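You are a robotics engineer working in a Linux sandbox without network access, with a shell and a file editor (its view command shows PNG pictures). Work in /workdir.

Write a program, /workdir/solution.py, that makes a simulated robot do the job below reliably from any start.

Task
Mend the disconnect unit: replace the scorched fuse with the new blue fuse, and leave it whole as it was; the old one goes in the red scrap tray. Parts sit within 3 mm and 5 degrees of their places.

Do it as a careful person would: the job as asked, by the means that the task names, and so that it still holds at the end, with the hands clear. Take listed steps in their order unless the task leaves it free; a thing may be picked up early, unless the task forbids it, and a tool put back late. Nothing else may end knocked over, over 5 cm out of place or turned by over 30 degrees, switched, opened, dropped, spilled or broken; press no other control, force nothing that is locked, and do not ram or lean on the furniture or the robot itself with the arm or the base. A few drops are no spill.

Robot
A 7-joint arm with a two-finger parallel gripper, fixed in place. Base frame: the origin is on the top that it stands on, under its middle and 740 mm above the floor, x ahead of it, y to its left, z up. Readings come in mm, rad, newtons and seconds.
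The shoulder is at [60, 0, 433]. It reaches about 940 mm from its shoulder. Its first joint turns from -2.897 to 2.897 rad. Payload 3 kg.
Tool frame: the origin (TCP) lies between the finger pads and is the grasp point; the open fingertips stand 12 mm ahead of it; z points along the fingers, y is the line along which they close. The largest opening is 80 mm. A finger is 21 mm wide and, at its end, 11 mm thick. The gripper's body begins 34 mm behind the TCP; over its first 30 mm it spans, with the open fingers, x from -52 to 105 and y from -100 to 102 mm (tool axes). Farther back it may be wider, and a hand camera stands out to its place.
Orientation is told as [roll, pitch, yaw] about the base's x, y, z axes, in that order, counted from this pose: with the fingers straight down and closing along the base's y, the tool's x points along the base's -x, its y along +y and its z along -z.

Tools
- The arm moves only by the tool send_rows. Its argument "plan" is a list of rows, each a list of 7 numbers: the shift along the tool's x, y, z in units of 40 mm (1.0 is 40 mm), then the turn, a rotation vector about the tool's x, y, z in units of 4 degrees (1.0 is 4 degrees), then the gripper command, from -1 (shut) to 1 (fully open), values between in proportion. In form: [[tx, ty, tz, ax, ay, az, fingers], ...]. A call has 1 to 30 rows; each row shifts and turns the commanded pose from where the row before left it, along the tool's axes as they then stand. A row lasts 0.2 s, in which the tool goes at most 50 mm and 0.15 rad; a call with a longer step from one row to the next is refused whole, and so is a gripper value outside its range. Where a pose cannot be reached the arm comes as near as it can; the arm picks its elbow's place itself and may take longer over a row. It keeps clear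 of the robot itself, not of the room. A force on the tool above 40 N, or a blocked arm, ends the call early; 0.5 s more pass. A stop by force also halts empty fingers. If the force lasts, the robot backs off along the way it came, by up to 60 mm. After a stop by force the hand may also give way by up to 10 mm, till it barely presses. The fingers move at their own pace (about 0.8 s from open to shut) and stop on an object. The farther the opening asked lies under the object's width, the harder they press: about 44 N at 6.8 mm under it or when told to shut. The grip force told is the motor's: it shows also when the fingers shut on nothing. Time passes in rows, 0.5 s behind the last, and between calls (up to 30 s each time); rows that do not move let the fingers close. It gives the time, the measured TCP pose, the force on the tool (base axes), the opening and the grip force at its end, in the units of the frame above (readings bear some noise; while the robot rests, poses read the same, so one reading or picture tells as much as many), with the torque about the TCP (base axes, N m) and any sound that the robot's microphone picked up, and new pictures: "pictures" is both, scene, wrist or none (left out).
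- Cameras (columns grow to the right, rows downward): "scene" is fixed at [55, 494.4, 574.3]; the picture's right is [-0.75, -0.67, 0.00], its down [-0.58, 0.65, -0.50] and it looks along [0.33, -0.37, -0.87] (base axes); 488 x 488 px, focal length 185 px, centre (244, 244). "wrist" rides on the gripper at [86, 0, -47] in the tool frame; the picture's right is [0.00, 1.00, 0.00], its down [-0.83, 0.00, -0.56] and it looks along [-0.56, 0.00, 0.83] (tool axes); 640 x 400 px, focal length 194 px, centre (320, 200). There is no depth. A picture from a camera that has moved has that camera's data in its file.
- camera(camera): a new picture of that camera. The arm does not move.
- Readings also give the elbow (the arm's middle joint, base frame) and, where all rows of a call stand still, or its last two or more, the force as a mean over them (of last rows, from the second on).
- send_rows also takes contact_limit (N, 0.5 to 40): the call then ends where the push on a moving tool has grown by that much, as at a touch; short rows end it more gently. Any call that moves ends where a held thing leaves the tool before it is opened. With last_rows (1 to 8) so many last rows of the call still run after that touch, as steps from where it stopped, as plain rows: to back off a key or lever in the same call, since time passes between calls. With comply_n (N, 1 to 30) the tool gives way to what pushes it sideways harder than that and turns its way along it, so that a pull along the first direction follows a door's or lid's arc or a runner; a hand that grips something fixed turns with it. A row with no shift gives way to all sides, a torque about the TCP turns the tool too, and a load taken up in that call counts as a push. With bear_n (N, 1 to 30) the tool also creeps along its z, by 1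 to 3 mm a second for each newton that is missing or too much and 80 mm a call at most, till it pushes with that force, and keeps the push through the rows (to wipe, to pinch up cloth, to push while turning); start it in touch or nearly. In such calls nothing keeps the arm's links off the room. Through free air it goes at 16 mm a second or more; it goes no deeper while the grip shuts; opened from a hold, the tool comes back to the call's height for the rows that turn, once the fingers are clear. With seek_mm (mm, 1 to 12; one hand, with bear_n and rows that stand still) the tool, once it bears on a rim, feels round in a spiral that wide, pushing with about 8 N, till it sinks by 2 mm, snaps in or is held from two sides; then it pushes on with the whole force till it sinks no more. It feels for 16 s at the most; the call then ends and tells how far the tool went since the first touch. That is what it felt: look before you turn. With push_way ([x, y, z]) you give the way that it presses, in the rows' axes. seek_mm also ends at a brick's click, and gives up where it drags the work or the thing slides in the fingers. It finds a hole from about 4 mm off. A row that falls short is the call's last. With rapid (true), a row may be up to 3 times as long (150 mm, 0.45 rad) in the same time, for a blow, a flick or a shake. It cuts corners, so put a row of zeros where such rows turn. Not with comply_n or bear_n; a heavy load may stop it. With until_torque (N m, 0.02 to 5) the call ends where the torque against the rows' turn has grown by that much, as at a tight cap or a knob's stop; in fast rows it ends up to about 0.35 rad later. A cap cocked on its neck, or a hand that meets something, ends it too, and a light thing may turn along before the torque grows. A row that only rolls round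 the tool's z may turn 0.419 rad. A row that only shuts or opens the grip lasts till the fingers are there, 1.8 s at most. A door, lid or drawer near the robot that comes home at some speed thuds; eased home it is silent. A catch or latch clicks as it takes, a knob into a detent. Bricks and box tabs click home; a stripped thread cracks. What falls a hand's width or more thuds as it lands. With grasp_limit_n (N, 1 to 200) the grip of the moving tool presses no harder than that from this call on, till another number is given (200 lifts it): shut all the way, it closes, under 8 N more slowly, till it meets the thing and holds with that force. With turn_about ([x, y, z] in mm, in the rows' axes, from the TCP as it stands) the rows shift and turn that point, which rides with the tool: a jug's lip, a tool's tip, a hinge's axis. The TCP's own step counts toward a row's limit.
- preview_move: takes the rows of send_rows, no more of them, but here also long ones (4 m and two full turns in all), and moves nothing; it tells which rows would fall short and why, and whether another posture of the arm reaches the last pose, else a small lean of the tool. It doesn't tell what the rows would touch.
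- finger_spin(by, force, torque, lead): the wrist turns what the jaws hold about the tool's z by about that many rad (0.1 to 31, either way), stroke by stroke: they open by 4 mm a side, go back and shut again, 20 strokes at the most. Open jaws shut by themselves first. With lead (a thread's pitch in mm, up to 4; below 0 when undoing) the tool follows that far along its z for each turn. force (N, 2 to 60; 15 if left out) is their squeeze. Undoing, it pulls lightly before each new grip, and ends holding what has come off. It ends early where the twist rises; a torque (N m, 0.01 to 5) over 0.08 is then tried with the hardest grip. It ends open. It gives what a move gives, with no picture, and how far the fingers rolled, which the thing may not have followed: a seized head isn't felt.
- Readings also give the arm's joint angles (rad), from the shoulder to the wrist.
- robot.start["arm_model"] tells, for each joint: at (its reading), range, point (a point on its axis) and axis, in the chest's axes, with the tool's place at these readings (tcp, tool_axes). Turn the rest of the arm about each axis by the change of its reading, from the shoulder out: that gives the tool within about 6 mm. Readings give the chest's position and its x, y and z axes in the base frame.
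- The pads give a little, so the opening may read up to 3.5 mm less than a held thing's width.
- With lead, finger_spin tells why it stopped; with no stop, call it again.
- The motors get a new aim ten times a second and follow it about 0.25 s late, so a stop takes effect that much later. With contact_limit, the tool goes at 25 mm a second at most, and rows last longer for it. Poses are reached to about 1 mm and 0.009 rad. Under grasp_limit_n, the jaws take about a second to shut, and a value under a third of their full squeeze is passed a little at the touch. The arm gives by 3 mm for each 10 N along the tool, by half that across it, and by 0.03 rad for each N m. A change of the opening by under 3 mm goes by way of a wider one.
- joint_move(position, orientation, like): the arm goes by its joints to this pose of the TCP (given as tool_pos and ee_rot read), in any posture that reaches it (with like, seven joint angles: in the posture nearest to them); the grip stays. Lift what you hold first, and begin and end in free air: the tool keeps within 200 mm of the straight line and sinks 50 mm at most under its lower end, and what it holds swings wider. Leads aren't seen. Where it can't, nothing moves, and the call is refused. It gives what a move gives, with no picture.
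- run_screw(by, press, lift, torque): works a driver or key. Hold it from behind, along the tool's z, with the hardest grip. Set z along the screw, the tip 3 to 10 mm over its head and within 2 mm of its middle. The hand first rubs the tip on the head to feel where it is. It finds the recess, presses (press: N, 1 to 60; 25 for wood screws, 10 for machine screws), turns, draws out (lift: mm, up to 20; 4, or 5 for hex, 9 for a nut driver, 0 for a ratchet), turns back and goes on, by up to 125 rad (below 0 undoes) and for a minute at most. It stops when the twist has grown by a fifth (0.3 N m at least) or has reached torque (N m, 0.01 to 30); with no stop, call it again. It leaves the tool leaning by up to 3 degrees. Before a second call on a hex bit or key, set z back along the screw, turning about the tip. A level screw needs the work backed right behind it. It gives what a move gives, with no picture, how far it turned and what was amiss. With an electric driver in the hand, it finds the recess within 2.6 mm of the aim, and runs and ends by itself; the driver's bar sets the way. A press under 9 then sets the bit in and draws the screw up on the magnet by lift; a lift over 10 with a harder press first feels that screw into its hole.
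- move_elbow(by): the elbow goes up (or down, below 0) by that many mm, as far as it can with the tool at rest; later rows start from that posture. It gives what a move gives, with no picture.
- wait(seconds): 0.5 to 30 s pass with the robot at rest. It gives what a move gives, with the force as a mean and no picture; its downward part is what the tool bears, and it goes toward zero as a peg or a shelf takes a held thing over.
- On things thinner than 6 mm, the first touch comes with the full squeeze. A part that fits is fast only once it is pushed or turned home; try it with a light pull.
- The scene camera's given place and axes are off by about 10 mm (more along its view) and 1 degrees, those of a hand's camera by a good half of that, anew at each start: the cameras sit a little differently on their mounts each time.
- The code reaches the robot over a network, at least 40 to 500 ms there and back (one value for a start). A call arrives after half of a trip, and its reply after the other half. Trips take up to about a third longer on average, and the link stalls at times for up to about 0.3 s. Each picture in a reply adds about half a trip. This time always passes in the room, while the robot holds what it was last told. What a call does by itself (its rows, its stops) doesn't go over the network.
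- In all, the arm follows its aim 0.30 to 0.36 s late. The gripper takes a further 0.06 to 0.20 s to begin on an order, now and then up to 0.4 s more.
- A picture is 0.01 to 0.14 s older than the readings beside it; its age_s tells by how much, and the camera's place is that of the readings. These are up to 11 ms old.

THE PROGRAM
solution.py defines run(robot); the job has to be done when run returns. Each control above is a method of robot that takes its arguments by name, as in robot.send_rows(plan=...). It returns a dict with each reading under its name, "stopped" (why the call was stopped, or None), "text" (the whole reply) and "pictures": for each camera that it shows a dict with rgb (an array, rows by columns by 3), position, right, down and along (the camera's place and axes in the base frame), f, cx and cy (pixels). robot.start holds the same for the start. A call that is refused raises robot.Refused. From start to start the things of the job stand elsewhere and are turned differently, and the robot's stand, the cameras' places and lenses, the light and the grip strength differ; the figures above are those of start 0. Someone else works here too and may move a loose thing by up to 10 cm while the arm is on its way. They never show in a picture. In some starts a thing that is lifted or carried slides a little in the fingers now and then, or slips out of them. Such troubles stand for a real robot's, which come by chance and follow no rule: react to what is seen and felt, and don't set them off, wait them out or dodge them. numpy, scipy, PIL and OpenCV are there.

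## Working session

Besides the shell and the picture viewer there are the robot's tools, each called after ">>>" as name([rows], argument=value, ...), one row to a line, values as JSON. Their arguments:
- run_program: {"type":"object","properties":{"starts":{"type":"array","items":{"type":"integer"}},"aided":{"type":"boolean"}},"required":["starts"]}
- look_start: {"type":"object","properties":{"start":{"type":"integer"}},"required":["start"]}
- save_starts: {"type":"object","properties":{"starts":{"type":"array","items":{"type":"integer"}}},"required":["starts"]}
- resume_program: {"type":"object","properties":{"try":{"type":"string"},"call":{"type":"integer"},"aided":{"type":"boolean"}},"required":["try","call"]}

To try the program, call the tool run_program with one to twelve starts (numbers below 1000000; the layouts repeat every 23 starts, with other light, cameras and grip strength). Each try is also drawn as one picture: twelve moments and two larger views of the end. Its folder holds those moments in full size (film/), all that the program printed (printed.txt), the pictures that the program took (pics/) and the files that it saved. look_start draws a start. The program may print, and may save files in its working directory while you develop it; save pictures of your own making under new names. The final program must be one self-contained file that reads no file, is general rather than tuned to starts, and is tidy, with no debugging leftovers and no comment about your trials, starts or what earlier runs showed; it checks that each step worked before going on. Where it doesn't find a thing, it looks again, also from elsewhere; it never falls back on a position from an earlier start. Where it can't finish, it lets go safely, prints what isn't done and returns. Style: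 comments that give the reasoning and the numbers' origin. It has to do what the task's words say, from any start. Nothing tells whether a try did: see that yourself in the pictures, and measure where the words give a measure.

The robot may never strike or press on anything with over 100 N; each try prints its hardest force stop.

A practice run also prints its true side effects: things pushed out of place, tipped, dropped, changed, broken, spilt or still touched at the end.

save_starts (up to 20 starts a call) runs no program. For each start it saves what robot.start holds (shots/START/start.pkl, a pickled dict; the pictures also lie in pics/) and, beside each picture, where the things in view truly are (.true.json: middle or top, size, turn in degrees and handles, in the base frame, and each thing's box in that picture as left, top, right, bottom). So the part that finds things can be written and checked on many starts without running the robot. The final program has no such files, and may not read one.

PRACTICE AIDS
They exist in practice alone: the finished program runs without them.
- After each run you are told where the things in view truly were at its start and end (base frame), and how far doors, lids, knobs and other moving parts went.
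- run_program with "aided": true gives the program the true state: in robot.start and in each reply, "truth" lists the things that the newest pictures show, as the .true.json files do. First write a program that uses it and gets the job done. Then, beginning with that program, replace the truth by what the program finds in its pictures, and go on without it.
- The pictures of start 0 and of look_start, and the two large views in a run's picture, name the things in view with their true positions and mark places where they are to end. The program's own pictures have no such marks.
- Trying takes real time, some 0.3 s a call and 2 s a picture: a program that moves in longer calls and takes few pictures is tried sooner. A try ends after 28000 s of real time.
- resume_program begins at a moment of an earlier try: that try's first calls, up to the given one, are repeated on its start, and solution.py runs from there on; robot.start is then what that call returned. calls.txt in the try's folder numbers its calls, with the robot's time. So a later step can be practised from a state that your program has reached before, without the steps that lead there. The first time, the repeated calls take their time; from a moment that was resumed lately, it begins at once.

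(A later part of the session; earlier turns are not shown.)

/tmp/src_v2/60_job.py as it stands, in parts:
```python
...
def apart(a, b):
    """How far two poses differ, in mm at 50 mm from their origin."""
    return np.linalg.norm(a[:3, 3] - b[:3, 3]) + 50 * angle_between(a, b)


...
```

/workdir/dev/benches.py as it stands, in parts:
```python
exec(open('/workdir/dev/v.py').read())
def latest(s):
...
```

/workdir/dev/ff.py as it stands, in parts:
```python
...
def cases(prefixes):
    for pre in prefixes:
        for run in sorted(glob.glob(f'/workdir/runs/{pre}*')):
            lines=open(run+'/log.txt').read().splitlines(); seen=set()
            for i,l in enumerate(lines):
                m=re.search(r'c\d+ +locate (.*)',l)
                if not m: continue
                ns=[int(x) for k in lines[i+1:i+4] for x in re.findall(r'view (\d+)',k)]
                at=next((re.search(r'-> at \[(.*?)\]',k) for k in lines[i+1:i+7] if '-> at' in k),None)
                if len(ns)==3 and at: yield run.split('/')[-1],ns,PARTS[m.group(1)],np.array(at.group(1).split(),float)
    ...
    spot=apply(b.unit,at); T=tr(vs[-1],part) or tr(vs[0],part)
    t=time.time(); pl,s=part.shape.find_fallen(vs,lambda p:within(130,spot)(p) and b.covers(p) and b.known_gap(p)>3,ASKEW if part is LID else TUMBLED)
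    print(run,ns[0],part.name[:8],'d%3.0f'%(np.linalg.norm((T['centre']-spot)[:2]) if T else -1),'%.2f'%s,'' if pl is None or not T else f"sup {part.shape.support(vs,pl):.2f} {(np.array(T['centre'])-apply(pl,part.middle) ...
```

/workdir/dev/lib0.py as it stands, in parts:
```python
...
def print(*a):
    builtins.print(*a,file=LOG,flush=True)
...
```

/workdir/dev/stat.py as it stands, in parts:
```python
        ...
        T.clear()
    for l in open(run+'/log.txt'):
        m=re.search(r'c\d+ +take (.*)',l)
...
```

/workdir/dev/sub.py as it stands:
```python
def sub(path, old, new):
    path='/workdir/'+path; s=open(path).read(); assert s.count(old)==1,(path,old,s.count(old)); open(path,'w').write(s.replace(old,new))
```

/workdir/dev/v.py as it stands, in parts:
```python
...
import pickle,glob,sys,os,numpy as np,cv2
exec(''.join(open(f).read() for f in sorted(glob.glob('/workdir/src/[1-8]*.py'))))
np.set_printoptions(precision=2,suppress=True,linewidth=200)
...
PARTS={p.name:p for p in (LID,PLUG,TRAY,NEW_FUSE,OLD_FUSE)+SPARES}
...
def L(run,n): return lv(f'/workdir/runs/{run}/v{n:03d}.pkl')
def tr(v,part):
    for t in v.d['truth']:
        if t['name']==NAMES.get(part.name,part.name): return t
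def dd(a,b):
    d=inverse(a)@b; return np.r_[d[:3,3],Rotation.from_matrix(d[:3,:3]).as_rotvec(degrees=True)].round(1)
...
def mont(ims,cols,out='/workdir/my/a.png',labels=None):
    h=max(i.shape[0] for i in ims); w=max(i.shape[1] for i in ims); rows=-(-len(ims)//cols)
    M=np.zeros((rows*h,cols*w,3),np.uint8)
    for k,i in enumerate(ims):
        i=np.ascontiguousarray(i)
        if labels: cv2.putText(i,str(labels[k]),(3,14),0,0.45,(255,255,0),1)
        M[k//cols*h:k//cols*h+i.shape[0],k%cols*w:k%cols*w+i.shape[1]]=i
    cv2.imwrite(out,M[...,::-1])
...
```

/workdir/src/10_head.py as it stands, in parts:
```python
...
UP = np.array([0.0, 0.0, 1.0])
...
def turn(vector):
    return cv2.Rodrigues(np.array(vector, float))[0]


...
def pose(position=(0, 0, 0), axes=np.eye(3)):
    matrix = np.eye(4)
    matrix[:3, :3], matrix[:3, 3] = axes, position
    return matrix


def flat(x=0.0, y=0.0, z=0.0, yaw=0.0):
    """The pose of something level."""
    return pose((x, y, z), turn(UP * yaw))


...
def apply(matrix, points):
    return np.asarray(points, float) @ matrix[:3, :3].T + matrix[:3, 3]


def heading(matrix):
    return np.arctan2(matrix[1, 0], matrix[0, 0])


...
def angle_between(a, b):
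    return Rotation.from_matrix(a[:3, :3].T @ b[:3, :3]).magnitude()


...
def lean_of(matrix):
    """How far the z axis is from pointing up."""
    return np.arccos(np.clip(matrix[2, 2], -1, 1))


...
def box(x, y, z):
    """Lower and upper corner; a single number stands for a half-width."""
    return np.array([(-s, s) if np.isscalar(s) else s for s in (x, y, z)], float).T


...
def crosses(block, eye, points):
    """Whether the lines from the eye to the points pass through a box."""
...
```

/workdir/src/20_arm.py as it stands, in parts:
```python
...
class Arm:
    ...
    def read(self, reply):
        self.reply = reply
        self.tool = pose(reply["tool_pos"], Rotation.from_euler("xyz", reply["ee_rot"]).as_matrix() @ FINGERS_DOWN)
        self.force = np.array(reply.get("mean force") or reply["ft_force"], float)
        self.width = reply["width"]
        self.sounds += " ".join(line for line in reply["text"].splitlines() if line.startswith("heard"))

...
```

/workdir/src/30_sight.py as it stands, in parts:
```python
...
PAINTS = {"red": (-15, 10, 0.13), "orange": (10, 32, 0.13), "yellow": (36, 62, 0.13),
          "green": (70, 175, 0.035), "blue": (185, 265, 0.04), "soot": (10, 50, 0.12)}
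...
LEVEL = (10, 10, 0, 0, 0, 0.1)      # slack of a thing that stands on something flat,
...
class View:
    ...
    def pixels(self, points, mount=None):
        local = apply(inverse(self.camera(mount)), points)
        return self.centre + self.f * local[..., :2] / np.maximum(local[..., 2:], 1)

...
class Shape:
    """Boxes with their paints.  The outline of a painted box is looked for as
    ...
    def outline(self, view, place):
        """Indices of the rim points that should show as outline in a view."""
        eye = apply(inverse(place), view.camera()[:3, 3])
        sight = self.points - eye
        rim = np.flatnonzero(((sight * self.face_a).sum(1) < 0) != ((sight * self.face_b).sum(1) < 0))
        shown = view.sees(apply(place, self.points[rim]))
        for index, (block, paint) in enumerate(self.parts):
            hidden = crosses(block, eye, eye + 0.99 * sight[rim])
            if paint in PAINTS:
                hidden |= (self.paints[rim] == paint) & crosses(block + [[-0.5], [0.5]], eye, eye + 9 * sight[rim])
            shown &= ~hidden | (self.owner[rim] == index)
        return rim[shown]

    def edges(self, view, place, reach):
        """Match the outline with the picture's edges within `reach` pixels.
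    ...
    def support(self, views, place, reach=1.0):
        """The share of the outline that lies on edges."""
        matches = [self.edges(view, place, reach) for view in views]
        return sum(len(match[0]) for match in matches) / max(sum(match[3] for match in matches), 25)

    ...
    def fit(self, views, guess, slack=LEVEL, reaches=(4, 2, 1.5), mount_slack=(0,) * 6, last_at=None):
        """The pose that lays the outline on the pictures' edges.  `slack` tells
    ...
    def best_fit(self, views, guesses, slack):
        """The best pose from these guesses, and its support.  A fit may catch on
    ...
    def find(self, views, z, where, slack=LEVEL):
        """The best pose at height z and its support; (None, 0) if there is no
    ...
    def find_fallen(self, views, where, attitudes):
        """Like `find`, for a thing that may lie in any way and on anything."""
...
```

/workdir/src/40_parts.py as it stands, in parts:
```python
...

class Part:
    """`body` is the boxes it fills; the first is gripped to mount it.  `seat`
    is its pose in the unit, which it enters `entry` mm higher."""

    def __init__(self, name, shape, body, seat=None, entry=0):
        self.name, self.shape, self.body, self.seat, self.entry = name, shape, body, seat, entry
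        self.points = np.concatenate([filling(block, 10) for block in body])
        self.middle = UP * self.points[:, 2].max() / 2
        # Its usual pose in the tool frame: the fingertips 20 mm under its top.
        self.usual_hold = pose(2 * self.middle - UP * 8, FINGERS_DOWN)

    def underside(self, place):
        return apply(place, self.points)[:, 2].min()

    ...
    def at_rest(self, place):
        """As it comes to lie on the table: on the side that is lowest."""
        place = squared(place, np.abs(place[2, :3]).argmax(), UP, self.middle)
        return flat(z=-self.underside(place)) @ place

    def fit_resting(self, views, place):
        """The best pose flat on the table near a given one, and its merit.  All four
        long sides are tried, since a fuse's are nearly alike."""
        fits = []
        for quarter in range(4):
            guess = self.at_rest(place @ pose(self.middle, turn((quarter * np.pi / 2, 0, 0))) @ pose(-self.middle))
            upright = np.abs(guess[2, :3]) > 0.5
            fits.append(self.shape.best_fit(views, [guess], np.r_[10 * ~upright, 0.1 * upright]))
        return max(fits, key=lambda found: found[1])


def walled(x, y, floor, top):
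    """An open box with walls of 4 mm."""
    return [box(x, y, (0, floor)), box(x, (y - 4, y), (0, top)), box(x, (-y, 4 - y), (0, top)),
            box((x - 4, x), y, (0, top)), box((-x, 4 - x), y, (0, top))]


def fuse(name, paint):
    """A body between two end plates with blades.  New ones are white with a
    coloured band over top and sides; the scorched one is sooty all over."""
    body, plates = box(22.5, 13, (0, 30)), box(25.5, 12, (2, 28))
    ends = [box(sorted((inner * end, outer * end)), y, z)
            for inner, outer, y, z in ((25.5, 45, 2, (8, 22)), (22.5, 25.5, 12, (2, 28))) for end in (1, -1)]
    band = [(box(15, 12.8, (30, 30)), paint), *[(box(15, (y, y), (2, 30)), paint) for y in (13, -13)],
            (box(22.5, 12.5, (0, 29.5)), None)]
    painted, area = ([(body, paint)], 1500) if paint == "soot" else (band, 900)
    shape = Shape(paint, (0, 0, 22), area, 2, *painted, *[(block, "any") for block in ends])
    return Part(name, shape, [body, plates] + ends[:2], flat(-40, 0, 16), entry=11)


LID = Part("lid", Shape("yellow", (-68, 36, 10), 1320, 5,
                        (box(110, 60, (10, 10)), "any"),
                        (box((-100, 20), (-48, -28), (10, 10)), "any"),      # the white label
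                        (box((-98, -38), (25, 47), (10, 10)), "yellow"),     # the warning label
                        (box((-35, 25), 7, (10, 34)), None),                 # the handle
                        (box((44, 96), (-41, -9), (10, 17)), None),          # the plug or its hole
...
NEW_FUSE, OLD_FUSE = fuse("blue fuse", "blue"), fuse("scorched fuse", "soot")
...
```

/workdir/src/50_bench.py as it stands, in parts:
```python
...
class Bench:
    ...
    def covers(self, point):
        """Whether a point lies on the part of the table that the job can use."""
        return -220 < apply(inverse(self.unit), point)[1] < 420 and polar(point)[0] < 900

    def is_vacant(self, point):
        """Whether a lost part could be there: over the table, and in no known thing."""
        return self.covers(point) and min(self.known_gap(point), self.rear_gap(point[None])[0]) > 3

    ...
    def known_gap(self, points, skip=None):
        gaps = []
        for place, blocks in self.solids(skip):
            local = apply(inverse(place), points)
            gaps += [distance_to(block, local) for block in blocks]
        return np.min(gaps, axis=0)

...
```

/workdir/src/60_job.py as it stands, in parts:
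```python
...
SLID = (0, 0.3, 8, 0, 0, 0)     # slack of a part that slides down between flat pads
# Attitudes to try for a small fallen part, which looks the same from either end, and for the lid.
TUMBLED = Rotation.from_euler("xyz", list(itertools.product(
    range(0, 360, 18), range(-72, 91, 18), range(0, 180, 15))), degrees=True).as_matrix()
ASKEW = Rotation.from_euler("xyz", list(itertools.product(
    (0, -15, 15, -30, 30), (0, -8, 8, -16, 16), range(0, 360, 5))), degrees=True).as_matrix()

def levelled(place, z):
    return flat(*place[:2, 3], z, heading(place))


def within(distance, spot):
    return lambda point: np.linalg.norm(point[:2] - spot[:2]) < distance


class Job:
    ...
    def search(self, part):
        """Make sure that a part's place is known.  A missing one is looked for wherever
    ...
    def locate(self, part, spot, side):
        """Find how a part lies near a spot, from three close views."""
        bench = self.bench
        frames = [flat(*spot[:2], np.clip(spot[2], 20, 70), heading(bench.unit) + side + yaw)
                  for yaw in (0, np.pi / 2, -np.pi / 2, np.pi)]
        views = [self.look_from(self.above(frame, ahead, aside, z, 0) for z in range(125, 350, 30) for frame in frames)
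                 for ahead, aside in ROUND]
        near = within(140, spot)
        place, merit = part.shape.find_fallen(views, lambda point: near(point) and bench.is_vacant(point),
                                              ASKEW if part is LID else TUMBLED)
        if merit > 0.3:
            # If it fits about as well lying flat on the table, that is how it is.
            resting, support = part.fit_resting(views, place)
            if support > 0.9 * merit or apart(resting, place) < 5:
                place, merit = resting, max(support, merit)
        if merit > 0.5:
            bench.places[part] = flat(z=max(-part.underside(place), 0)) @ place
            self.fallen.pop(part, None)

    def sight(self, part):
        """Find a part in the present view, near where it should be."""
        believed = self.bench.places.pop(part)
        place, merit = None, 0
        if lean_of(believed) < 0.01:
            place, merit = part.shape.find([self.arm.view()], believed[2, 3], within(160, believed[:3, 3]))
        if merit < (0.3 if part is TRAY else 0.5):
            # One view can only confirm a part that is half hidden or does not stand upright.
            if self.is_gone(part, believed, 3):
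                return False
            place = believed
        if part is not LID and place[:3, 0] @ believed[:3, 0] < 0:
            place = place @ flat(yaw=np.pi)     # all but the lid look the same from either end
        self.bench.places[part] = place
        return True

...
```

```bash
cd /workdir && export OMP_NUM_THREADS=1 && python - <<'E'
exec(open('/workdir/dev/sub.py').read())
s=open('src/60_job.py').read()
a=s.index('        near = within(140, spot)'); b=s.index('    def sight(self')
s=s[:a]+'''        near = within(140, spot)
        place = part.find_fallen(views, lambda point: near(point) and bench.is_vacant(point))
        if place is not None:
            bench.places[part] = place
            self.fallen.pop(part, None)

'''+s[b:]
a=s.index('# Attitudes to try for a small'); b=s.index('\n\ndef levelled')
att=s[a:b]; s=s[:a]+s[b:]
open('src/60_job.py','w').write(s)
s=open('src/40_parts.py').read()
s=s.replace("\nclass Part:","\n"+att+"\n\nclass Part:",1)
a=s.index('    def fit_resting'); b=s.index('\n\ndef walled')
s=s[:a]+'''    def find_fallen(self, views, where):
        """Its pose however it lies, or None.  If it fits about as well flat on the table, that is
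        how it is; all four long sides are tried for that, since a fuse's are nearly alike."""
        place, merit = self.shape.find_fallen(views, where, ASKEW if self is LID else TUMBLED)
        if merit < 0.3:
            return None
        fits = [(flat(z=max(-self.underside(place), 0)) @ place, merit)]
        for quarter in range(4):
            guess = self.at_rest(place @ pose(self.middle, turn((quarter * np.pi / 2, 0, 0))) @ pose(-self.middle))
            vertical = np.abs(guess[2, :3]) > 0.5
            resting, merit = self.shape.best_fit(views, [guess], np.r_[10 * ~vertical, 0.1 * vertical])
            if merit > 0.45:
                fits.append((resting, merit * (1.6 if apart(resting, place) < 5 else 1.1)))
        place, merit = max(fits, key=lambda found: found[1])
        return place if merit > 0.5 else None
'''+s[b:]
open('src/40_parts.py','w').write(s)
s=open('dev/ff.py').read()
a=s.index('    t=time.time(); pl,s=')
s=s[:a]+'''    t=time.time(); pl=part.find_fallen(vs,lambda p:within(140,spot)(p) and b.covers(p) and b.known_gap(p)>3)
    print(run,ns[0],part.name[:8],'d%3.0f'%(np.linalg.norm((T['centre']-spot)[:2]) if T else -1),'' if pl is None or not T else f"m {part.shape.merit(vs,pl):.2f} {(np.array(T['centre'])-apply(pl,part.middle)).round(1)} tilt {np.degrees(lean_of(pl)):.0f}/{T['tilt']}",'%.0fs'%(time.time()-t),flush=True)
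'''
open('dev/ff.py','w').write(s)
E
(python dev/ff.py 016 017 > /tmp/a.txt 2>&1 &  python dev/ff.py 023_start1 023_start2 > /tmp/b.txt 2>&1; wait); cat /tmp/a.txt /tmp/b.txt
```

```text
016_start1 19 blue fus d 14 m 0.69 [-0.3 -0.3  0. ] tilt 0/0 7s
016_start11 13 lid d 88  0s
016_start11 16 lid d 77 m 0.96 [0.3 0.5 0.3] tilt 3/3 3s
016_start18 20 blue fus d  0 m 0.68 [0.2 0.2 0. ] tilt 180/0 6s
016_start3 13 lid d 95  0s
016_start3 16 lid d333  0s
016_start3 19 lid d235  0s
016_start3 22 lid d 77 m 0.99 [ 0.4 -0.1 -0.1] tilt 5/4 3s
016_start3 35 scorched d  0 m 0.69 [ 0.4 -0.4  4. ] tilt 0/0 6s
016_start3 56 service  d 29 m 0.74 [-1.4  0.1 -0. ] tilt 90/92 7s
016_start4 17 scorched d  0  0s
016_start4 20 scorched d183  0s
016_start4 23 scorched d  2  0s
016_start4 26 scorched d 14 m 0.53 [1.1 2.1 4. ] tilt 180/0 9s
016_start4 29 scorched d135 m 0.63 [ 1.8 -0.5  4. ] tilt 180/0 6s
016_start4 35 scorched d  0 m 0.65 [0.6 0.3 2.4] tilt 175/0 6s
016_start4 38 scorched d183  0s
016_start4 41 scorched d  3 m 0.61 [0.3 0.6 4. ] tilt 180/0 10s
016_start4 44 scorched d 86 m 0.70 [-0.1  0.8  4. ] tilt 0/0 7s
016_start6 13 lid d 95  0s
016_start6 16 lid d379  0s
016_start6 19 lid d349  0s
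016_start6 22 lid d 77 m 0.99 [-0.3  0.6 -0.5] tilt 3/3 3s
017_start0 11 service  d  6 m 0.77 [-0.8  0.5 -0.5] tilt 99/99 5s
017_start0 19 service  d  2 m 0.84 [ 0.4  1.  -1.1] tilt 65/67 4s
017_start0 22 service  d 21 m 0.76 [ 0.3 -0.1 -0.6] tilt 66/67 3s
017_start0 28 service  d  2 m 0.86 [-0.2  0.9 -0.9] tilt 65/67 4s
017_start0 31 service  d 21 m 0.79 [ 0.1 -0.2 -0.6] tilt 67/67 3s
017_start0 37 service  d  2 m 0.86 [-0.   0.8 -0.9] tilt 65/67 3s
017_start0 40 service  d 21 m 0.78 [ 0.1 -0.1 -0.6] tilt 66/67 3s
017_start0 46 service  d  2 m 0.78 [-0.1  0.6 -0.9] tilt 65/67 4s
017_start10 11 service  d  7  3s
017_start10 14 service  d  3 m 0.53 [-0.5 -1.8  1.2] tilt 56/54 4s
017_start10 24 lid d 76 m 0.97 [0.3 0.2 0. ] tilt 0/0 3s
017_start10 40 blue fus d  0 m 0.72 [ 0.1 -0.1  0. ] tilt 180/0 7s
017_start10 59 service  d  5 m 0.85 [-1.1  0.6 -0.4] tilt 99/99 9s
017_start10 67 service  d  1 m 0.68 [-1.7 -0.9 -0.9] tilt 65/67 4s
017_start10 78 service  d  1 m 0.76 [-0.7  0.2  0. ] tilt 0/0 4s
017_start2 20 blue fus d  3 m 0.79 [ 0.6 -0.2  0. ] tilt 0/0 6s
017_start2 34 lid d 76 m 0.98 [-0.1  0.2  0. ] tilt 0/0 3s
017_start5 11 service  d  4 m 0.68 [ 0.4 -0.5  2.3] tilt 101/109 4s
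017_start7 11 service  d  2 m 0.90 [ 0.5  0.2 -0.5] tilt 99/99 3s
017_start7 19 service  d  1 m 0.91 [ 0.1 -0.2 -0. ] tilt 0/0 7s
017_start7 26 lid d 76 m 0.98 [ 0.2 -0.6  0.1] tilt 3/3 2s
017_start7 37 scorched d 19 m 0.74 [0.1 0.2 0.4] tilt 163/21 13s
017_start7 50 blue fus d  4 m 0.79 [ 0.  0. -0.] tilt 0/0 7s
017_start8 11 service  d  7 m 0.93 [ 0.7  0.3 -0.7] tilt 110/109 4s
023_start1 11 service  d  4 m 0.79 [0.1 0.2 1. ] tilt 85/85 4s
023_start1 38 service  d  1 m 0.94 [-0.1  0.1 -0. ] tilt 0/0 3s
023_start10 11 service  d  4 m 0.77 [-0.2 -0.2  0.9] tilt 1/0 4s
023_start10 39 service  d  5 m 0.73 [ 0.7  0.2 -0.9] tilt 99/99 4s
023_start10 47 service  d  1 m 0.74 [-0.  -0.6  0. ] tilt 0/0 4s
023_start13 11 service  d 12 m 0.91 [-0.1  0.3  1.2] tilt 1/0 6s
023_start13 39 service  d  6 m 0.88 [ 0.5  0.6 -0.8] tilt 100/99 4s
023_start13 47 service  d  1 m 0.84 [ 0.1  0.2 -0. ] tilt 0/0 6s
023_start21 19 blue fus d  1 m 0.70 [ 0.1  0.2 -0. ] tilt 0/0 7s
023_start21 27 blue fus d  0 m 0.53 [-1.5 -0.7  2. ] tilt 90/0 7s
023_start21 35 blue fus d  2 m 0.60 [-1.7 -1.8 -0. ] tilt 90/90 7s
023_start21 43 blue fus d  2 m 0.66 [ 0.1 -0.6  0. ] tilt 0/0 7s
023_start21 62 service  d  2 m 0.75 [ 0.7  0.6 -0. ] tilt 0/0 4s
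023_start22 30 service  d  1 m 0.80 [0.2 0.1 0. ] tilt 0/0 4s
```

```bash
cd /workdir && export OMP_NUM_THREADS=1 && cat > /tmp/t.py <<'E'
exec(open('/workdir/dev/v.py').read())
part=NEW_FUSE; ims=[]
for R,n in (('023_start21',27),('016_start18',20)):
    vs=[L(R,k) for k in (n,n+1,n+2)]; T=tr(vs[0],part); P=flat(*T['centre'][:2],0,np.radians(T['yaw']))
    print('truth',part.shape.merit(vs,P),part.shape.support(vs,P))
    pl,m=part.shape.find_fallen(vs,within(40,P[:3,3]),TUMBLED); print('free',m,dd(P,pl))
    for q in range(4):
        guess=part.at_rest(pl@pose(part.middle,turn((q*np.pi/2,0,0)))@pose(-part.middle)); vert=np.abs(guess[2,:3])>0.5
        r,m=part.shape.best_fit(vs,[guess],np.r_[10*~vert,0.1*vert]); print(q,dd(P,guess),dd(P,r),round(m,2),round(part.shape.support(vs,r),2))
    for v in vs:
        c=v.pixels(np.array([T['centre']]))[0].astype(int); w=80; bx=(max(c[0]-w,0),max(c[1]-w,0),c[0]+w,c[1]+w); s=2.5
        im=cv2.resize(v.rgb.astype(np.uint8)[bx[1]:bx[3],bx[0]:bx[2]],None,fx=s,fy=s)
        for p in (v.pixels(apply(P,part.shape.points[part.shape.outline(v,P)]))-bx[:2])*s: cv2.circle(im,(int(p[0]),int(p[1])),1,(255,0,0),-1)
        for p in (v.pixels(apply(P,part.shape.edges(v,P,1.0)[0]))-bx[:2])*s: cv2.circle(im,(int(p[0]),int(p[1])),1,(0,255,0),-1)
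        ims.append(im)
mont(ims,3)
E
python /tmp/t.py
```

```text
truth 0.68 0.68
free 0.5768261964735516 [  0.6 -17.   12.7 -93.9   1.7  -2.7]
0 [  0.6 -17.   13.  -90.    2.2  -2.2] [  0.1 -16.3  13.  -90.    2.9  -2.9] 0.53 0.53
1 [ 1.3 -2.   0.   0.   0.  -2.8] [-0.2 -0.2  0.   0.   0.  -0.3] 0.69 0.69
2 [ 2.  13.  13.  90.  -2.2 -2.2] [ 0.6 23.  13.  90.  -0.6 -0.6] 0.46 0.46
3 [   1.3   -2.    30.  -179.9    4.3    0. ] [   0.    -0.3   30.  -179.9    4.6    0. ] 0.47 0.47
truth 0.6046065259117083 0.6046065259117083
free 0.7123893805309734 [-1.2  1.5  0.2  6.1  2.2  0.6]
0 [-0.7 -0.1  0.  -0.   0.   0.6] [-0.2  0.3  0.  -0.   0.   1. ] 0.68 0.68
1 [-0.8 14.9 13.  90.   0.4  0.4] [-1.  15.9 13.  90.   0.7  0.7] 0.49 0.49
2 [ -0.7  -0.1  30.  180.    0.9   0. ] [ -0.2   0.1  30.  180.    1.6   0. ] 0.68 0.68
3 [ -0.5 -15.1  13.  -90.   -0.4   0.4] [ -0.9 -15.   13.  -90.    0.2  -0.2] 0.48 0.48
```

View /workdir/my/a.png

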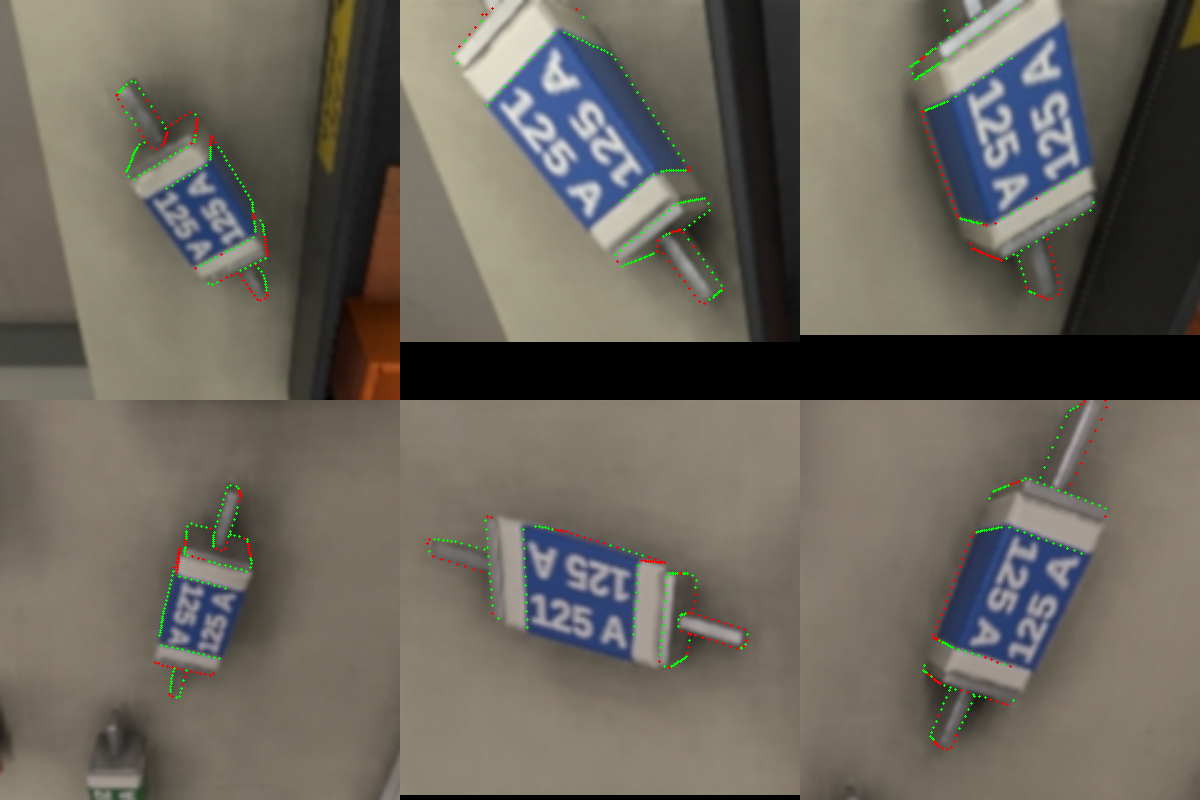

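```bash
cd /workdir && export OMP_NUM_THREADS=1 && python - <<'E'
exec(open('/workdir/dev/sub.py').read())
sub('src/30_sight.py','''            if paint in PAINTS:
                hidden |=''','''            # A rim does not show against the same paint, unless that lies behind an unpainted box.
            if paint in PAINTS and not any(crosses(other, eye, block.mean(0)) for other, bare in self.parts if not bare):
                hidden |=''')
s=open('src/40_parts.py').read()
a=s.index('    def find_fallen'); b=s.index('\n\ndef walled')
s=s[:a]+'''    def find_fallen(self, views, where):
        """Its pose however it lies, or None.  Of poses that fit about as well, one flat on the table
        and upright is the likelier; all four long sides are tried, since a fuse's are nearly alike."""
        free, best = self.shape.find_fallen(views, where, ASKEW if self is LID else TUMBLED)
        if best < 0.3:
            return None
        fits = [(flat(z=max(-self.underside(free), 0)) @ free, best)]
        for quarter in range(4):
            guess = self.at_rest(free @ pose(self.middle, turn((quarter * np.pi / 2, 0, 0))) @ pose(-self.middle))
            vertical = np.abs(guess[2, :3]) > 0.5
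            resting, merit = self.shape.best_fit(views, [guess], np.r_[10 * ~vertical, 0.1 * vertical])
            if merit > 0.45:
                fits.append((resting, 1.1 * (max(merit, best) if apart(resting, free) < 5 else merit)))
        place, merit = max(fits, key=lambda found: found[1] * (1 + 0.1 * found[0][2, 2]))
        return place if merit > 0.5 else None
'''+s[b:]
open('src/40_parts.py','w').write(s)
E
(python dev/ff.py 016_start1 016_start3 016_start4 017_start10 017_start2 017_start7 > /tmp/a.txt 2>&1 &  python dev/ff.py 023_start21 023_start13 017_start5 017_start8 > /tmp/b.txt 2>&1; wait); cat /tmp/a.txt /tmp/b.txt | grep -v lid; ls dev
```

```text
016_start1 19 blue fus d 14 m 0.72 [-0.3 -0.2  0. ] tilt 0/0 7s
016_start18 20 blue fus d  0 m 0.70 [ 0.2  0.1 -0. ] tilt 0/0 7s
016_start3 35 scorched d  0 m 0.69 [ 0.4 -0.4  4. ] tilt 0/0 7s
016_start3 56 service  d 29 m 0.74 [-1.4  0.1 -0. ] tilt 90/92 8s
016_start4 17 scorched d  0  0s
016_start4 20 scorched d183  0s
016_start4 23 scorched d  2  0s
016_start4 26 scorched d 14 m 0.53 [1.1 2.1 4. ] tilt 0/0 10s
016_start4 29 scorched d135 m 0.63 [ 1.8 -0.5  4. ] tilt 0/0 6s
016_start4 35 scorched d  0 m 0.56 [0.2 0.7 4. ] tilt 0/0 7s
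016_start4 38 scorched d183  0s
016_start4 41 scorched d  3 m 0.61 [0.3 0.6 4. ] tilt 0/0 10s
016_start4 44 scorched d 86 m 0.70 [-0.1  0.8  4. ] tilt 0/0 7s
017_start10 11 service  d  7  3s
017_start10 14 service  d  3 m 0.53 [-0.5 -1.8  1.2] tilt 56/54 4s
017_start10 40 blue fus d  0 m 0.72 [0. 0. 0.] tilt 0/0 7s
017_start10 59 service  d  5 m 0.85 [-1.1  0.6 -0.4] tilt 99/99 9s
017_start10 67 service  d  1 m 0.68 [-1.7 -0.9 -0.9] tilt 65/67 4s
017_start10 78 service  d  1 m 0.76 [-0.7  0.2  0. ] tilt 0/0 4s
017_start2 20 blue fus d  3 m 0.82 [ 0.6 -0.2  0. ] tilt 0/0 7s
017_start7 11 service  d  2 m 0.90 [ 0.5  0.2 -0.5] tilt 99/99 4s
017_start7 19 service  d  1 m 0.91 [ 0.1 -0.2 -0. ] tilt 0/0 7s
017_start7 37 scorched d 19 m 0.74 [0.1 0.2 0.4] tilt 163/21 13s
017_start7 50 blue fus d  4 m 0.82 [-0.   0.1  0. ] tilt 0/0 7s
023_start21 19 blue fus d  1 m 0.74 [0.  0.2 0. ] tilt 0/0 7s
023_start21 27 blue fus d  0 m 0.75 [ 0.2  0.1 -0. ] tilt 0/0 7s
023_start21 35 blue fus d  2 m 0.36 [-2.  -1.6 -4.8] tilt 111/90 7s
023_start21 43 blue fus d  2 m 0.72 [ 0.2 -0.5 -0. ] tilt 0/0 8s
023_start21 62 service  d  2 m 0.75 [ 0.7  0.6 -0. ] tilt 0/0 5s
023_start13 11 service  d 12 m 0.91 [-0.1  0.3  1.2] tilt 1/0 7s
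023_start13 39 service  d  6 m 0.88 [ 0.6  0.6 -0.8] tilt 100/99 4s
023_start13 47 service  d  1 m 0.84 [ 0.1  0.2 -0. ] tilt 0/0 7s
017_start5 11 service  d  4 m 0.67 [ 0.4 -0.4  2.2] tilt 101/109 4s
017_start8 11 service  d  7 m 0.93 [ 0.7  0.3 -0.7] tilt 110/109 3s
H.pkl
benches.py
cal0.py
drops.py
e1.py
e2.py
e3.py
e4.py
e5.py
e6.py
ff.py
geo.py
h17.npy
inject.py
lib0.py
look.py
maps.py
mont.py
off.py
plans.py
restore.py
show.py
stat.py
sub.py
v.py
wrap.py
```

```bash
cd /workdir && export OMP_NUM_THREADS=1 && cat > /tmp/t.py <<'E'
exec(open('/workdir/dev/v.py').read())
part=NEW_FUSE; ims=[]
vs=[L('023_start21',k) for k in (35,36,37)]; T=tr(vs[0],part); print(T)
pl,m=part.shape.find_fallen(vs,within(40,T['centre']),TUMBLED)
best=[]
for roll in (90,-90):
    P=pose(T['centre'],turn(UP*np.radians(T['yaw']))@turn((np.radians(roll),0,0)))@pose(-part.middle); best.append((part.shape.merit(vs,P),roll,P)); print('truth',roll,part.shape.merit(vs,P),part.shape.support(vs,P))
P=max(best)[2]; print('free',m,dd(P,pl))
for q in range(4):
    guess=part.at_rest(pl@pose(part.middle,turn((q*np.pi/2,0,0)))@pose(-part.middle)); vert=np.abs(guess[2,:3])>0.5
    r,m=part.shape.best_fit(vs,[guess],np.r_[10*~vert,0.1*vert]); print(q,dd(P,guess),dd(P,r),round(m,2),round(part.shape.support(vs,r),2))
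for Q in (P,pl):
  for v in vs:
    c=v.pixels(np.array([T['centre']]))[0].astype(int); w=80; bx=(max(c[0]-w,0),max(c[1]-w,0),c[0]+w,c[1]+w); s=2.5
    im=cv2.resize(v.rgb.astype(np.uint8)[bx[1]:bx[3],bx[0]:bx[2]],None,fx=s,fy=s)
    for p in (v.pixels(apply(Q,part.shape.points[part.shape.outline(v,Q)]))-bx[:2])*s: cv2.circle(im,(int(p[0]),int(p[1])),1,(255,0,0),-1)
    for p in (v.pixels(apply(Q,part.shape.edges(v,Q,1.0)[0]))-bx[:2])*s: cv2.circle(im,(int(p[0]),int(p[1])),1,(0,255,0),-1)
    ims.append(im)
mont(ims,3)
E
python /tmp/t.py
```

```text
{'name': 'blue fuse', 'centre': [371.0, -56.0, 13.0], 'size': [90.0, 26.0, 30.0], 'yaw': -28.0, 'tilt': 90, 'foot_top_z': [0.0, 26.0]}
truth 90 0.44206773618538325 0.44206773618538325
truth -90 0.38530465949820786 0.38530465949820786
free 0.6337760910815939 [  1.1   4.8  -1.4   0.1 -32.1 176.2]
0 [  1.    0.   -2.4   0.1  -0.  180. ] [  0.6   0.   -2.2   0.2  -0.  180. ] 0.55 0.55
1 [   1.   -13.    12.6   -0.1 -127.2 -127.2] [   1.   -13.    12.9   -1.4 -126.7 -126.7] 0.32 0.35
2 [   1.     0.    27.6    0.  -179.9   -0. ] [   0.6    0.    27.6    0.  -179.9   -0. ] 0.51 0.51
3 [   1.    17.    12.6    0.1 -127.2  127.2] [   1.1   17.    12.8    1.4 -126.6  126.6] 0.32 0.34
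```

View /workdir/my/a.png

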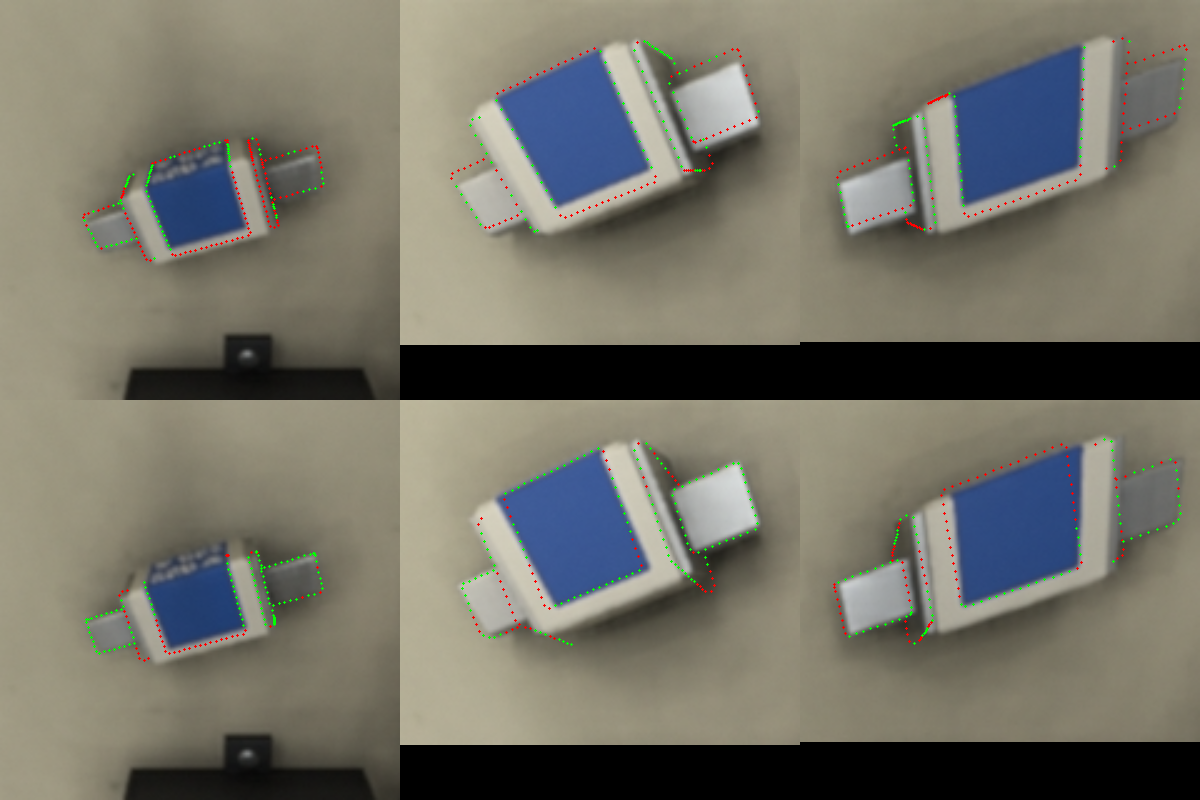

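```bash
cd /workdir && export OMP_NUM_THREADS=1 && cat > /tmp/t.py <<'E'
exec(open('/workdir/dev/v.py').read())
def make(p):
    ends = [box(sorted((inner * end, outer * end)), y, z)
            for inner, outer, y, z in ((p['pl'], p['tip'], p['by'], (p['b0'], p['b1'])), (22.5, p['pl'], p['py'], (p['p0'], p['p1']))) for end in (1, -1)]
    band = [(box(p['bx'], 12.8, (30, 30)), 'blue'), *[(box(p['bx'], (y, y), (p['s0'], 30)), 'blue') for y in (13, -13)], (box(22.5, 12.5, (0, 29.5)), None)]
    return Shape('blue', (0, 0, 22), 900, 2, *band, *[(b, "any") for b in ends])
sets=[]
for R,n in (('023_start21',35),('023_start21',27),('023_start21',19),('016_start18',20),('017_start2',20),('017_start7',50),('016_start1',19)):
    vs=[L(R,k) for k in (n,n+1,n+2)]; T=tr(vs[0],NEW_FUSE)
    P=pose(T['centre'],turn(UP*np.radians(T['yaw']))@turn((np.radians(T['tilt']),0,0)))@pose(-NEW_FUSE.middle); P=NEW_FUSE.at_rest(P)
    if n==35: P=P@pose((0,0,-2))
    sets.append((vs,P))
def score(p):
    s=make(p); out=[]
    for vs,P in sets:
        vert=np.abs(P[2,:3])>0.5; Q=s.fit(vs,P,np.r_[10*~vert,0.1*vert],(3,2,1.5)); out.append((s.support(vs,Q)+s.support(vs,Q,0.5))/2)
    return 3*out[0]+sum(out[1:]),np.array(out)
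p=dict(pl=25.5,tip=45,by=2,b0=6,b1=21,py=12,p0=2,p1=28,bx=15,s0=5); best,o=score(p); print(best,o)
for it in range(2):
  for k in ('s0','b0','b1','by','tip','pl','py','p0','p1','bx'):
    for d in (1,-1,0.5,-0.5):
        while True:
            q=dict(p); q[k]+=d; s,oo=score(q)
            if s>best+0.005: p,best,o=q,s,oo
            else: break
  print(p,best,o,flush=True)
E
python /tmp/t.py
```

```text
5.754896770801137 [0.5  0.68 0.68 0.63 0.78 0.81 0.7 ]
{'pl': 25.0, 'tip': 44.5, 'by': 1.5, 'b0': 6, 'b1': 20, 'py': 11, 'p0': 1.5, 'p1': 29, 'bx': 15, 's0': 7} 6.559825670347962 [0.67 0.74 0.77 0.65 0.79 0.83 0.77]
{'pl': 25.0, 'tip': 44.5, 'by': 1.5, 'b0': 6.5, 'b1': 20, 'py': 11, 'p0': 1.5, 'p1': 29, 'bx': 14.5, 's0': 6} 6.802043636960482 [0.78 0.73 0.75 0.64 0.77 0.77 0.79]
```

```bash
cd /workdir && export OMP_NUM_THREADS=1 && python - <<'E'
exec(open('/workdir/dev/sub.py').read())
sub('src/40_parts.py',"box(25.5, 12, (2, 28))","box(25, 11, (1.5, 28.5))")
sub('src/40_parts.py',"((25.5, 45, 2, (8, 22)), (22.5, 25.5, 12, (2, 28)))","((25, 45, 1.5, (6, 20)), (22.5, 25, 11, (1.5, 28.5)))")
sub('src/40_parts.py',"(y, y), (2, 30))","(y, y), (6, 30))")
E
grep -h "hold" runs/023_start21/log.txt | grep -o "w [0-9.]*" | tr '\n' ' '
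cat > dev/sights.py <<'E'
# offline: re-run logged sightings and hold checks of the fuses: sights.py RUNPREFIX...
exec(open('/workdir/dev/v.py').read())
import re
res={}
for pre in sys.argv[1:]:
  for run in sorted(glob.glob(f'/workdir/runs/{pre}*')):
    lines=open(run+'/log.txt').read().splitlines(); name=run.split('/')[-1]
    for i,l in enumerate(lines[:-3]):
        m=re.search(r'c\d+ +(sight|check_hold) ?(.*)',l)
        if not m: continue
        prev=[int(x) for k in lines[:i+2] for x in re.findall(r'view (\d+)',k)]
        v=L(name,prev[-1]); part=PARTS.get(m.group(2) or v.d['held'])
        if part not in (NEW_FUSE,OLD_FUSE): continue
        T=tr(v,part)
        if not T or T['tilt']>3: continue
        if m.group(1)=='sight':
            z=round(T['centre'][2]-15)
            P,s=part.shape.find([v],z,within(50,T['centre']))
        else:
            if v.d['in_hand'] is None or angle_between(v.d['in_hand'],part.usual_hold)>0.06: continue
            fits=[part.shape.fit([v],v.tool@v.d['in_hand']@flat(z=-k),SLID,(6,3,2)) for k in (0,4,8,12)]
            s,P=max(((part.shape.support([v],P,1.5),P) for P in fits),key=lambda x:x[0])
        if P is None: print(name,prev[-1],part.name,'none'); continue
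        e=(np.array(T['centre'])-apply(P,part.middle))@P[:3,:3]; y=(T['yaw']-np.degrees(heading(P))+90)%180-90
        res.setdefault((m.group(1),part.name),[]).append([s,*e,y])
for k,r in res.items():
    r=np.array(r); print(k,len(r),'merit min/med',r[:,0].min().round(2),np.median(r[:,0]).round(2),'mean',r[:,1:].mean(0),'sd',r[:,1:].std(0),'max',np.abs(r[:,1:]).max(0))
E
python dev/sights.py 015 016 023 > /tmp/new.txt & (mkdir -p /tmp/old && sed 's#/workdir/src/#/tmp/src_v3/#' dev/v.py > /tmp/old/v.py && sed 's#/workdir/dev/v.py#/tmp/old/v.py#' dev/sights.py > /tmp/old/s.py && python /tmp/old/s.py 015 016 023 > /tmp/old.txt); wait; echo; cat /tmp/old.txt; echo; cat /tmp/new.txt
```

```text
w 0.0 w 13.2 w  w 13.7 w  w 25.6 w 4.7 w 52.1 w  w 49.5 w 0.0 w 25.6 w 0.2 w 25.6 w 0.1 w 13.7 w 0.1 w 13.7 w  w 13.3 w 0.0 w 13.5 w  w 13.5 
('check_hold', 'scorched fuse') 34 merit min/med 0.7 0.83 mean [0.04 0.13 0.79 0.02] sd [0.35 0.42 0.41 0.17] max [0.72 1.04 1.52 0.6 ]
('sight', 'blue fuse') 33 merit min/med 0.52 0.75 mean [ 0.06 -0.09  0.    0.25] sd [0.31 0.59 0.   0.52] max [0.68 1.95 0.   1.5 ]
('check_hold', 'blue fuse') 52 merit min/med 0.67 0.84 mean [-0.17  0.15  0.3   0.02] sd [0.52 0.35 0.33 0.3 ] max [1.16 0.85 1.13 0.92]
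('sight', 'scorched fuse') 13 merit min/med 0.49 0.7 mean [ 0.11  0.04 -0.   -0.11] sd [0.54 0.46 0.   0.37] max [1.03 0.8  0.   0.67]

('check_hold', 'scorched fuse') 34 merit min/med 0.56 0.68 mean [ 0.04 -0.02  0.93  0.02] sd [0.35 0.46 0.4  0.17] max [0.72 1.07 1.58 0.6 ]
('sight', 'blue fuse') 33 merit min/med 0.64 0.78 mean [-0.06 -0.06  0.    0.17] sd [0.38 0.47 0.   0.48] max [0.88 1.55 0.   1.18]
('check_hold', 'blue fuse') 52 merit min/med 0.52 0.72 mean [-0.17  0.17  0.26  0.02] sd [0.52 0.4  0.34 0.3 ] max [1.16 0.94 0.91 0.92]
('sight', 'scorched fuse') 13 merit min/med 0.43 0.69 mean [-0.01 -0.09  0.    0.02] sd [0.56 0.8  0.   0.55] max [1.01 1.65 0.   1.58]
```

```bash
cd /workdir && export OMP_NUM_THREADS=1 && python - <<'E'
s=open('/tmp/t.py').read()
s=s.replace("def score(p):",'''import re
holds=[]
for run in sorted(glob.glob('/workdir/runs/015_*')):
    for f in sorted(glob.glob(run+'/v*.pkl'))[::-1]:
        v=lv(f)
        if v.d['held']=='blue fuse' and tr(v,NEW_FUSE) and tr(v,NEW_FUSE)['tilt']<2:
            T=tr(v,NEW_FUSE); holds.append((v,flat(*T['centre'][:2],T['centre'][2]-15,heading(v.tool@v.d['in_hand'])))); break
holds=holds[:8]
def score(p):''')
s=s.replace("    return 3*out[0]+sum(out[1:]),np.array(out)","""    h=[]
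    for v,P in holds:
        Q=s.fit([v],P,(0.3,0.3,0.3,0,0,0.005),(3,2)); h.append((s.support([v],Q,1.5)+s.support([v],Q,0.75))/2)
    return 3*out[0]+sum(out[1:])+sum(h),np.array(out+[np.mean(h)])""")
s=s.replace("p=dict(pl=25.5,tip=45,by=2,b0=6,b1=21,py=12,p0=2,p1=28,bx=15,s0=5)","p=dict(pl=25.5,tip=45,by=2,b0=7,b1=22,py=12,p0=2,p1=28,bx=15,s0=7)")
open('/tmp/t.py','w').write(s)
E
python /tmp/t.py
```

```text
12.045488798966737 [0.51 0.67 0.66 0.62 0.76 0.78 0.69 0.79]
{'pl': 25.0, 'tip': 45, 'by': 2, 'b0': 7, 'b1': 20, 'py': 12, 'p0': 1.5, 'p1': 28.5, 'bx': 14.5, 's0': 8} 13.407530689307222 [0.65 0.68 0.69 0.69 0.83 0.78 0.8  0.87]
{'pl': 25.0, 'tip': 44.5, 'by': 2, 'b0': 7, 'b1': 20, 'py': 12, 'p0': 2.5, 'p1': 28.5, 'bx': 14.5, 's0': 6} 13.867912675724098 [0.73 0.7  0.73 0.68 0.84 0.79 0.79 0.89]
```

```bash
cd /workdir && export OMP_NUM_THREADS=1 && python - <<'E'
exec(open('/workdir/dev/sub.py').read())
sub('src/40_parts.py',"box(25, 11, (1.5, 28.5))","box(25, 12, (2, 28.5))")
sub('src/40_parts.py',"((25, 45, 1.5, (6, 20)), (22.5, 25, 11, (1.5, 28.5)))","((25, 44.7, 2, (7, 20)), (22.5, 25, 12, (2, 28.5)))")
sub('src/40_parts.py',"(box(15, 12.8, (30, 30)), paint), *[(box(15, (y, y), (6, 30))","(box(14.5, 12.8, (30, 30)), paint), *[(box(14.5, (y, y), (6.5, 30))")
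E
python dev/sights.py 015 016 023 & python dev/ff.py 023_start21 016_start4 017_start7 | grep -E "fus|scor"; wait
```

```text
('check_hold', 'scorched fuse') 34 merit min/med 0.72 0.88 mean [0.04 0.1  0.96 0.02] sd [0.35 0.43 0.38 0.17] max [0.72 1.03 1.62 0.6 ]
('sight', 'blue fuse') 33 merit min/med 0.54 0.82 mean [ 0.04 -0.04  0.    0.19] sd [0.72 0.47 0.   0.53] max [3.26 1.19 0.   1.93]
('check_hold', 'blue fuse') 52 merit min/med 0.69 0.87 mean [-0.17  0.15  0.42  0.02] sd [0.52 0.36 0.39 0.3 ] max [1.16 0.95 1.29 0.92]
('sight', 'scorched fuse') 13 merit min/med 0.51 0.73 mean [-0.18 -0.22  0.   -0.09] sd [0.41 0.41 0.   0.35] max [0.79 0.77 0.   0.64]
023_start21 19 blue fus d  1 m 0.79 [0.1 0.3 0. ] tilt 0/0 7s
023_start21 27 blue fus d  0 m 0.79 [0.3 0.2 0. ] tilt 0/0 7s
023_start21 35 blue fus d  2 m 0.79 [-0.7 -0.4  0. ] tilt 90/90 7s
023_start21 43 blue fus d  2 m 0.77 [ 0.2 -0.4 -0. ] tilt 0/0 7s
016_start4 17 scorched d  0  0s
016_start4 20 scorched d183  0s
016_start4 23 scorched d  2  0s
016_start4 26 scorched d 14 m 0.60 [0.5 0.8 4. ] tilt 0/0 11s
016_start4 29 scorched d135 m 0.56 [ 1.7 -0.6  4. ] tilt 0/0 7s
016_start4 35 scorched d  0 m 0.70 [0.3 0.7 0.6] tilt 2/0 7s
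016_start4 38 scorched d183  0s
016_start4 41 scorched d  3 m 0.59 [0.4 0.7 4. ] tilt 0/0 10s
016_start4 44 scorched d 86 m 0.72 [-0.   0.9  4. ] tilt 0/0 7s
017_start7 37 scorched d 19 m 0.72 [0.4 0.5 0.6] tilt 164/21 14s
017_start7 50 blue fus d  4 m 0.87 [-0.1  0.3  0. ] tilt 0/0 6s
```

```bash
cd /workdir && export OMP_NUM_THREADS=1 && sed "s/^        res.setdefault/        if m.group(1)=='sight' and (np.abs(e).max()>1.1 or s<0.65): print(name,prev[-1],part.name,round(s,2),e,y)\n        res.setdefault/" dev/sights.py > /tmp/s.py && python /tmp/s.py 015 016 023
```

```text
016_start1 13 scorched fuse 0.63 [ 0.26 -0.37  0.  ] -0.5986294051131154
016_start11 26 blue fuse 0.83 [0.58 1.19 0.  ] 0.5346551329479894
023_start1 21 scorched fuse 0.59 [-0.72 -0.19  0.  ] -0.6191124468781481
023_start10 22 scorched fuse 0.51 [-0.61  0.59  0.  ] -0.12304054468776826
023_start21 22 blue fuse 0.54 [-3.26  0.38  0.  ] 1.1201234561913225
('check_hold', 'scorched fuse') 34 merit min/med 0.72 0.88 mean [0.04 0.1  0.96 0.02] sd [0.35 0.43 0.38 0.17] max [0.72 1.03 1.62 0.6 ]
('sight', 'blue fuse') 33 merit min/med 0.54 0.82 mean [ 0.04 -0.04  0.    0.19] sd [0.72 0.47 0.   0.53] max [3.26 1.19 0.   1.93]
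('check_hold', 'blue fuse') 52 merit min/med 0.69 0.87 mean [-0.17  0.15  0.42  0.02] sd [0.52 0.36 0.39 0.3 ] max [1.16 0.95 1.29 0.92]
('sight', 'scorched fuse') 13 merit min/med 0.51 0.73 mean [-0.18 -0.22  0.   -0.09] sd [0.41 0.41 0.   0.35] max [0.79 0.77 0.   0.64]
```

```bash
cd /workdir && export OMP_NUM_THREADS=1 && cat > /tmp/t.py <<'E'
exec(open('/workdir/dev/v.py').read())
ims=[]
for R,n,part in (('023_start21',22,NEW_FUSE),('023_start10',22,OLD_FUSE)):
    v=L(R,n); T=tr(v,part); z=round(T['centre'][2]-15); P=flat(*T['centre'][:2],z,np.radians(T['yaw']))
    Q,s=part.shape.find([v],z,within(50,T['centre'])); F=part.shape.fit([v],P); print(s,dd(P,Q),part.shape.merit([v],P),part.shape.merit([v],F),dd(P,F))
    for d in (2,-2,4,-4,8,-8):
        G=part.shape.fit([v],Q@pose((d,0,0)),LEVEL,(6,3,2,1.5)); H=part.shape.fit([v],Q@pose((d,0,0)),LEVEL,(3,2,1.5)); print(d,dd(P,G)[[0,1,5]],round(part.shape.merit([v],G),2),dd(P,H)[[0,1,5]],round(part.shape.merit([v],H),2))
    for X in (Q,P):
        c=v.pixels(np.array([T['centre']]))[0].astype(int); w=70; bx=(max(c[0]-w,0),max(c[1]-w,0),c[0]+w,c[1]+w); s=3
        im=cv2.resize(v.rgb.astype(np.uint8)[bx[1]:bx[3],bx[0]:bx[2]],None,fx=s,fy=s)
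        for p in (v.pixels(apply(X,part.shape.points[part.shape.outline(v,X)]))-bx[:2])*s: cv2.circle(im,(int(p[0]),int(p[1])),1,(255,0,0),-1)
        for p in (v.pixels(apply(X,part.shape.edges(v,X,1.0)[0]))-bx[:2])*s: cv2.circle(im,(int(p[0]),int(p[1])),1,(0,255,0),-1)
        ims.append(im)
mont(ims,2)
E
python /tmp/t.py
```

```text
0.5386381769735918 [ -3.3   0.4   0.    0.    0.  178.9] 0.5751633986928104 0.6807228915662651 [-0.4  0.4  0.   0.   0.  -0.9]
2 [ -3.3   0.4 178.9] 0.54 [ -3.3   0.4 178.8] 0.53
-2 [ -0.4   0.4 179.1] 0.68 [ -0.4   0.4 179.1] 0.67
4 [ -3.2   0.4 178.9] 0.53 [ -9.    0.4 178.9] 0.29
-4 [ -0.4   0.4 179.1] 0.68 [ -0.4   0.4 179.1] 0.68
8 [ -9.1   0.4 178.9] 0.28 [ -9.1   0.4 178.7] 0.28
-8 [  3.4   0.3 179.3] 0.4 [  3.5   0.3 179.3] 0.41
0.5114979932877579 [ 0.6 -0.6  0.   0.   0.   0.1] 0.5153061224489796 0.5143403513700938 [ 0.6 -0.5  0.   0.   0.   0.2]
2 [ 0.6 -0.6  0.2] 0.51 [ 0.6 -0.6  0.1] 0.51
-2 [ 0.6 -0.5  0.2] 0.51 [ 0.6 -0.6  0.2] 0.51
4 [ 0.6 -0.6  0.1] 0.51 [ 0.9 -0.5  0.2] 0.51
-4 [ 0.6 -0.6  0.1] 0.51 [-1.4 -0.4  0.3] 0.39
8 [10.7 -2.4 -2.7] 0.33 [10.7 -2.4 -2.6] 0.33
-8 [-10.6   0.5   1.9] 0.18 [-10.6   0.1   1.1] 0.17
```

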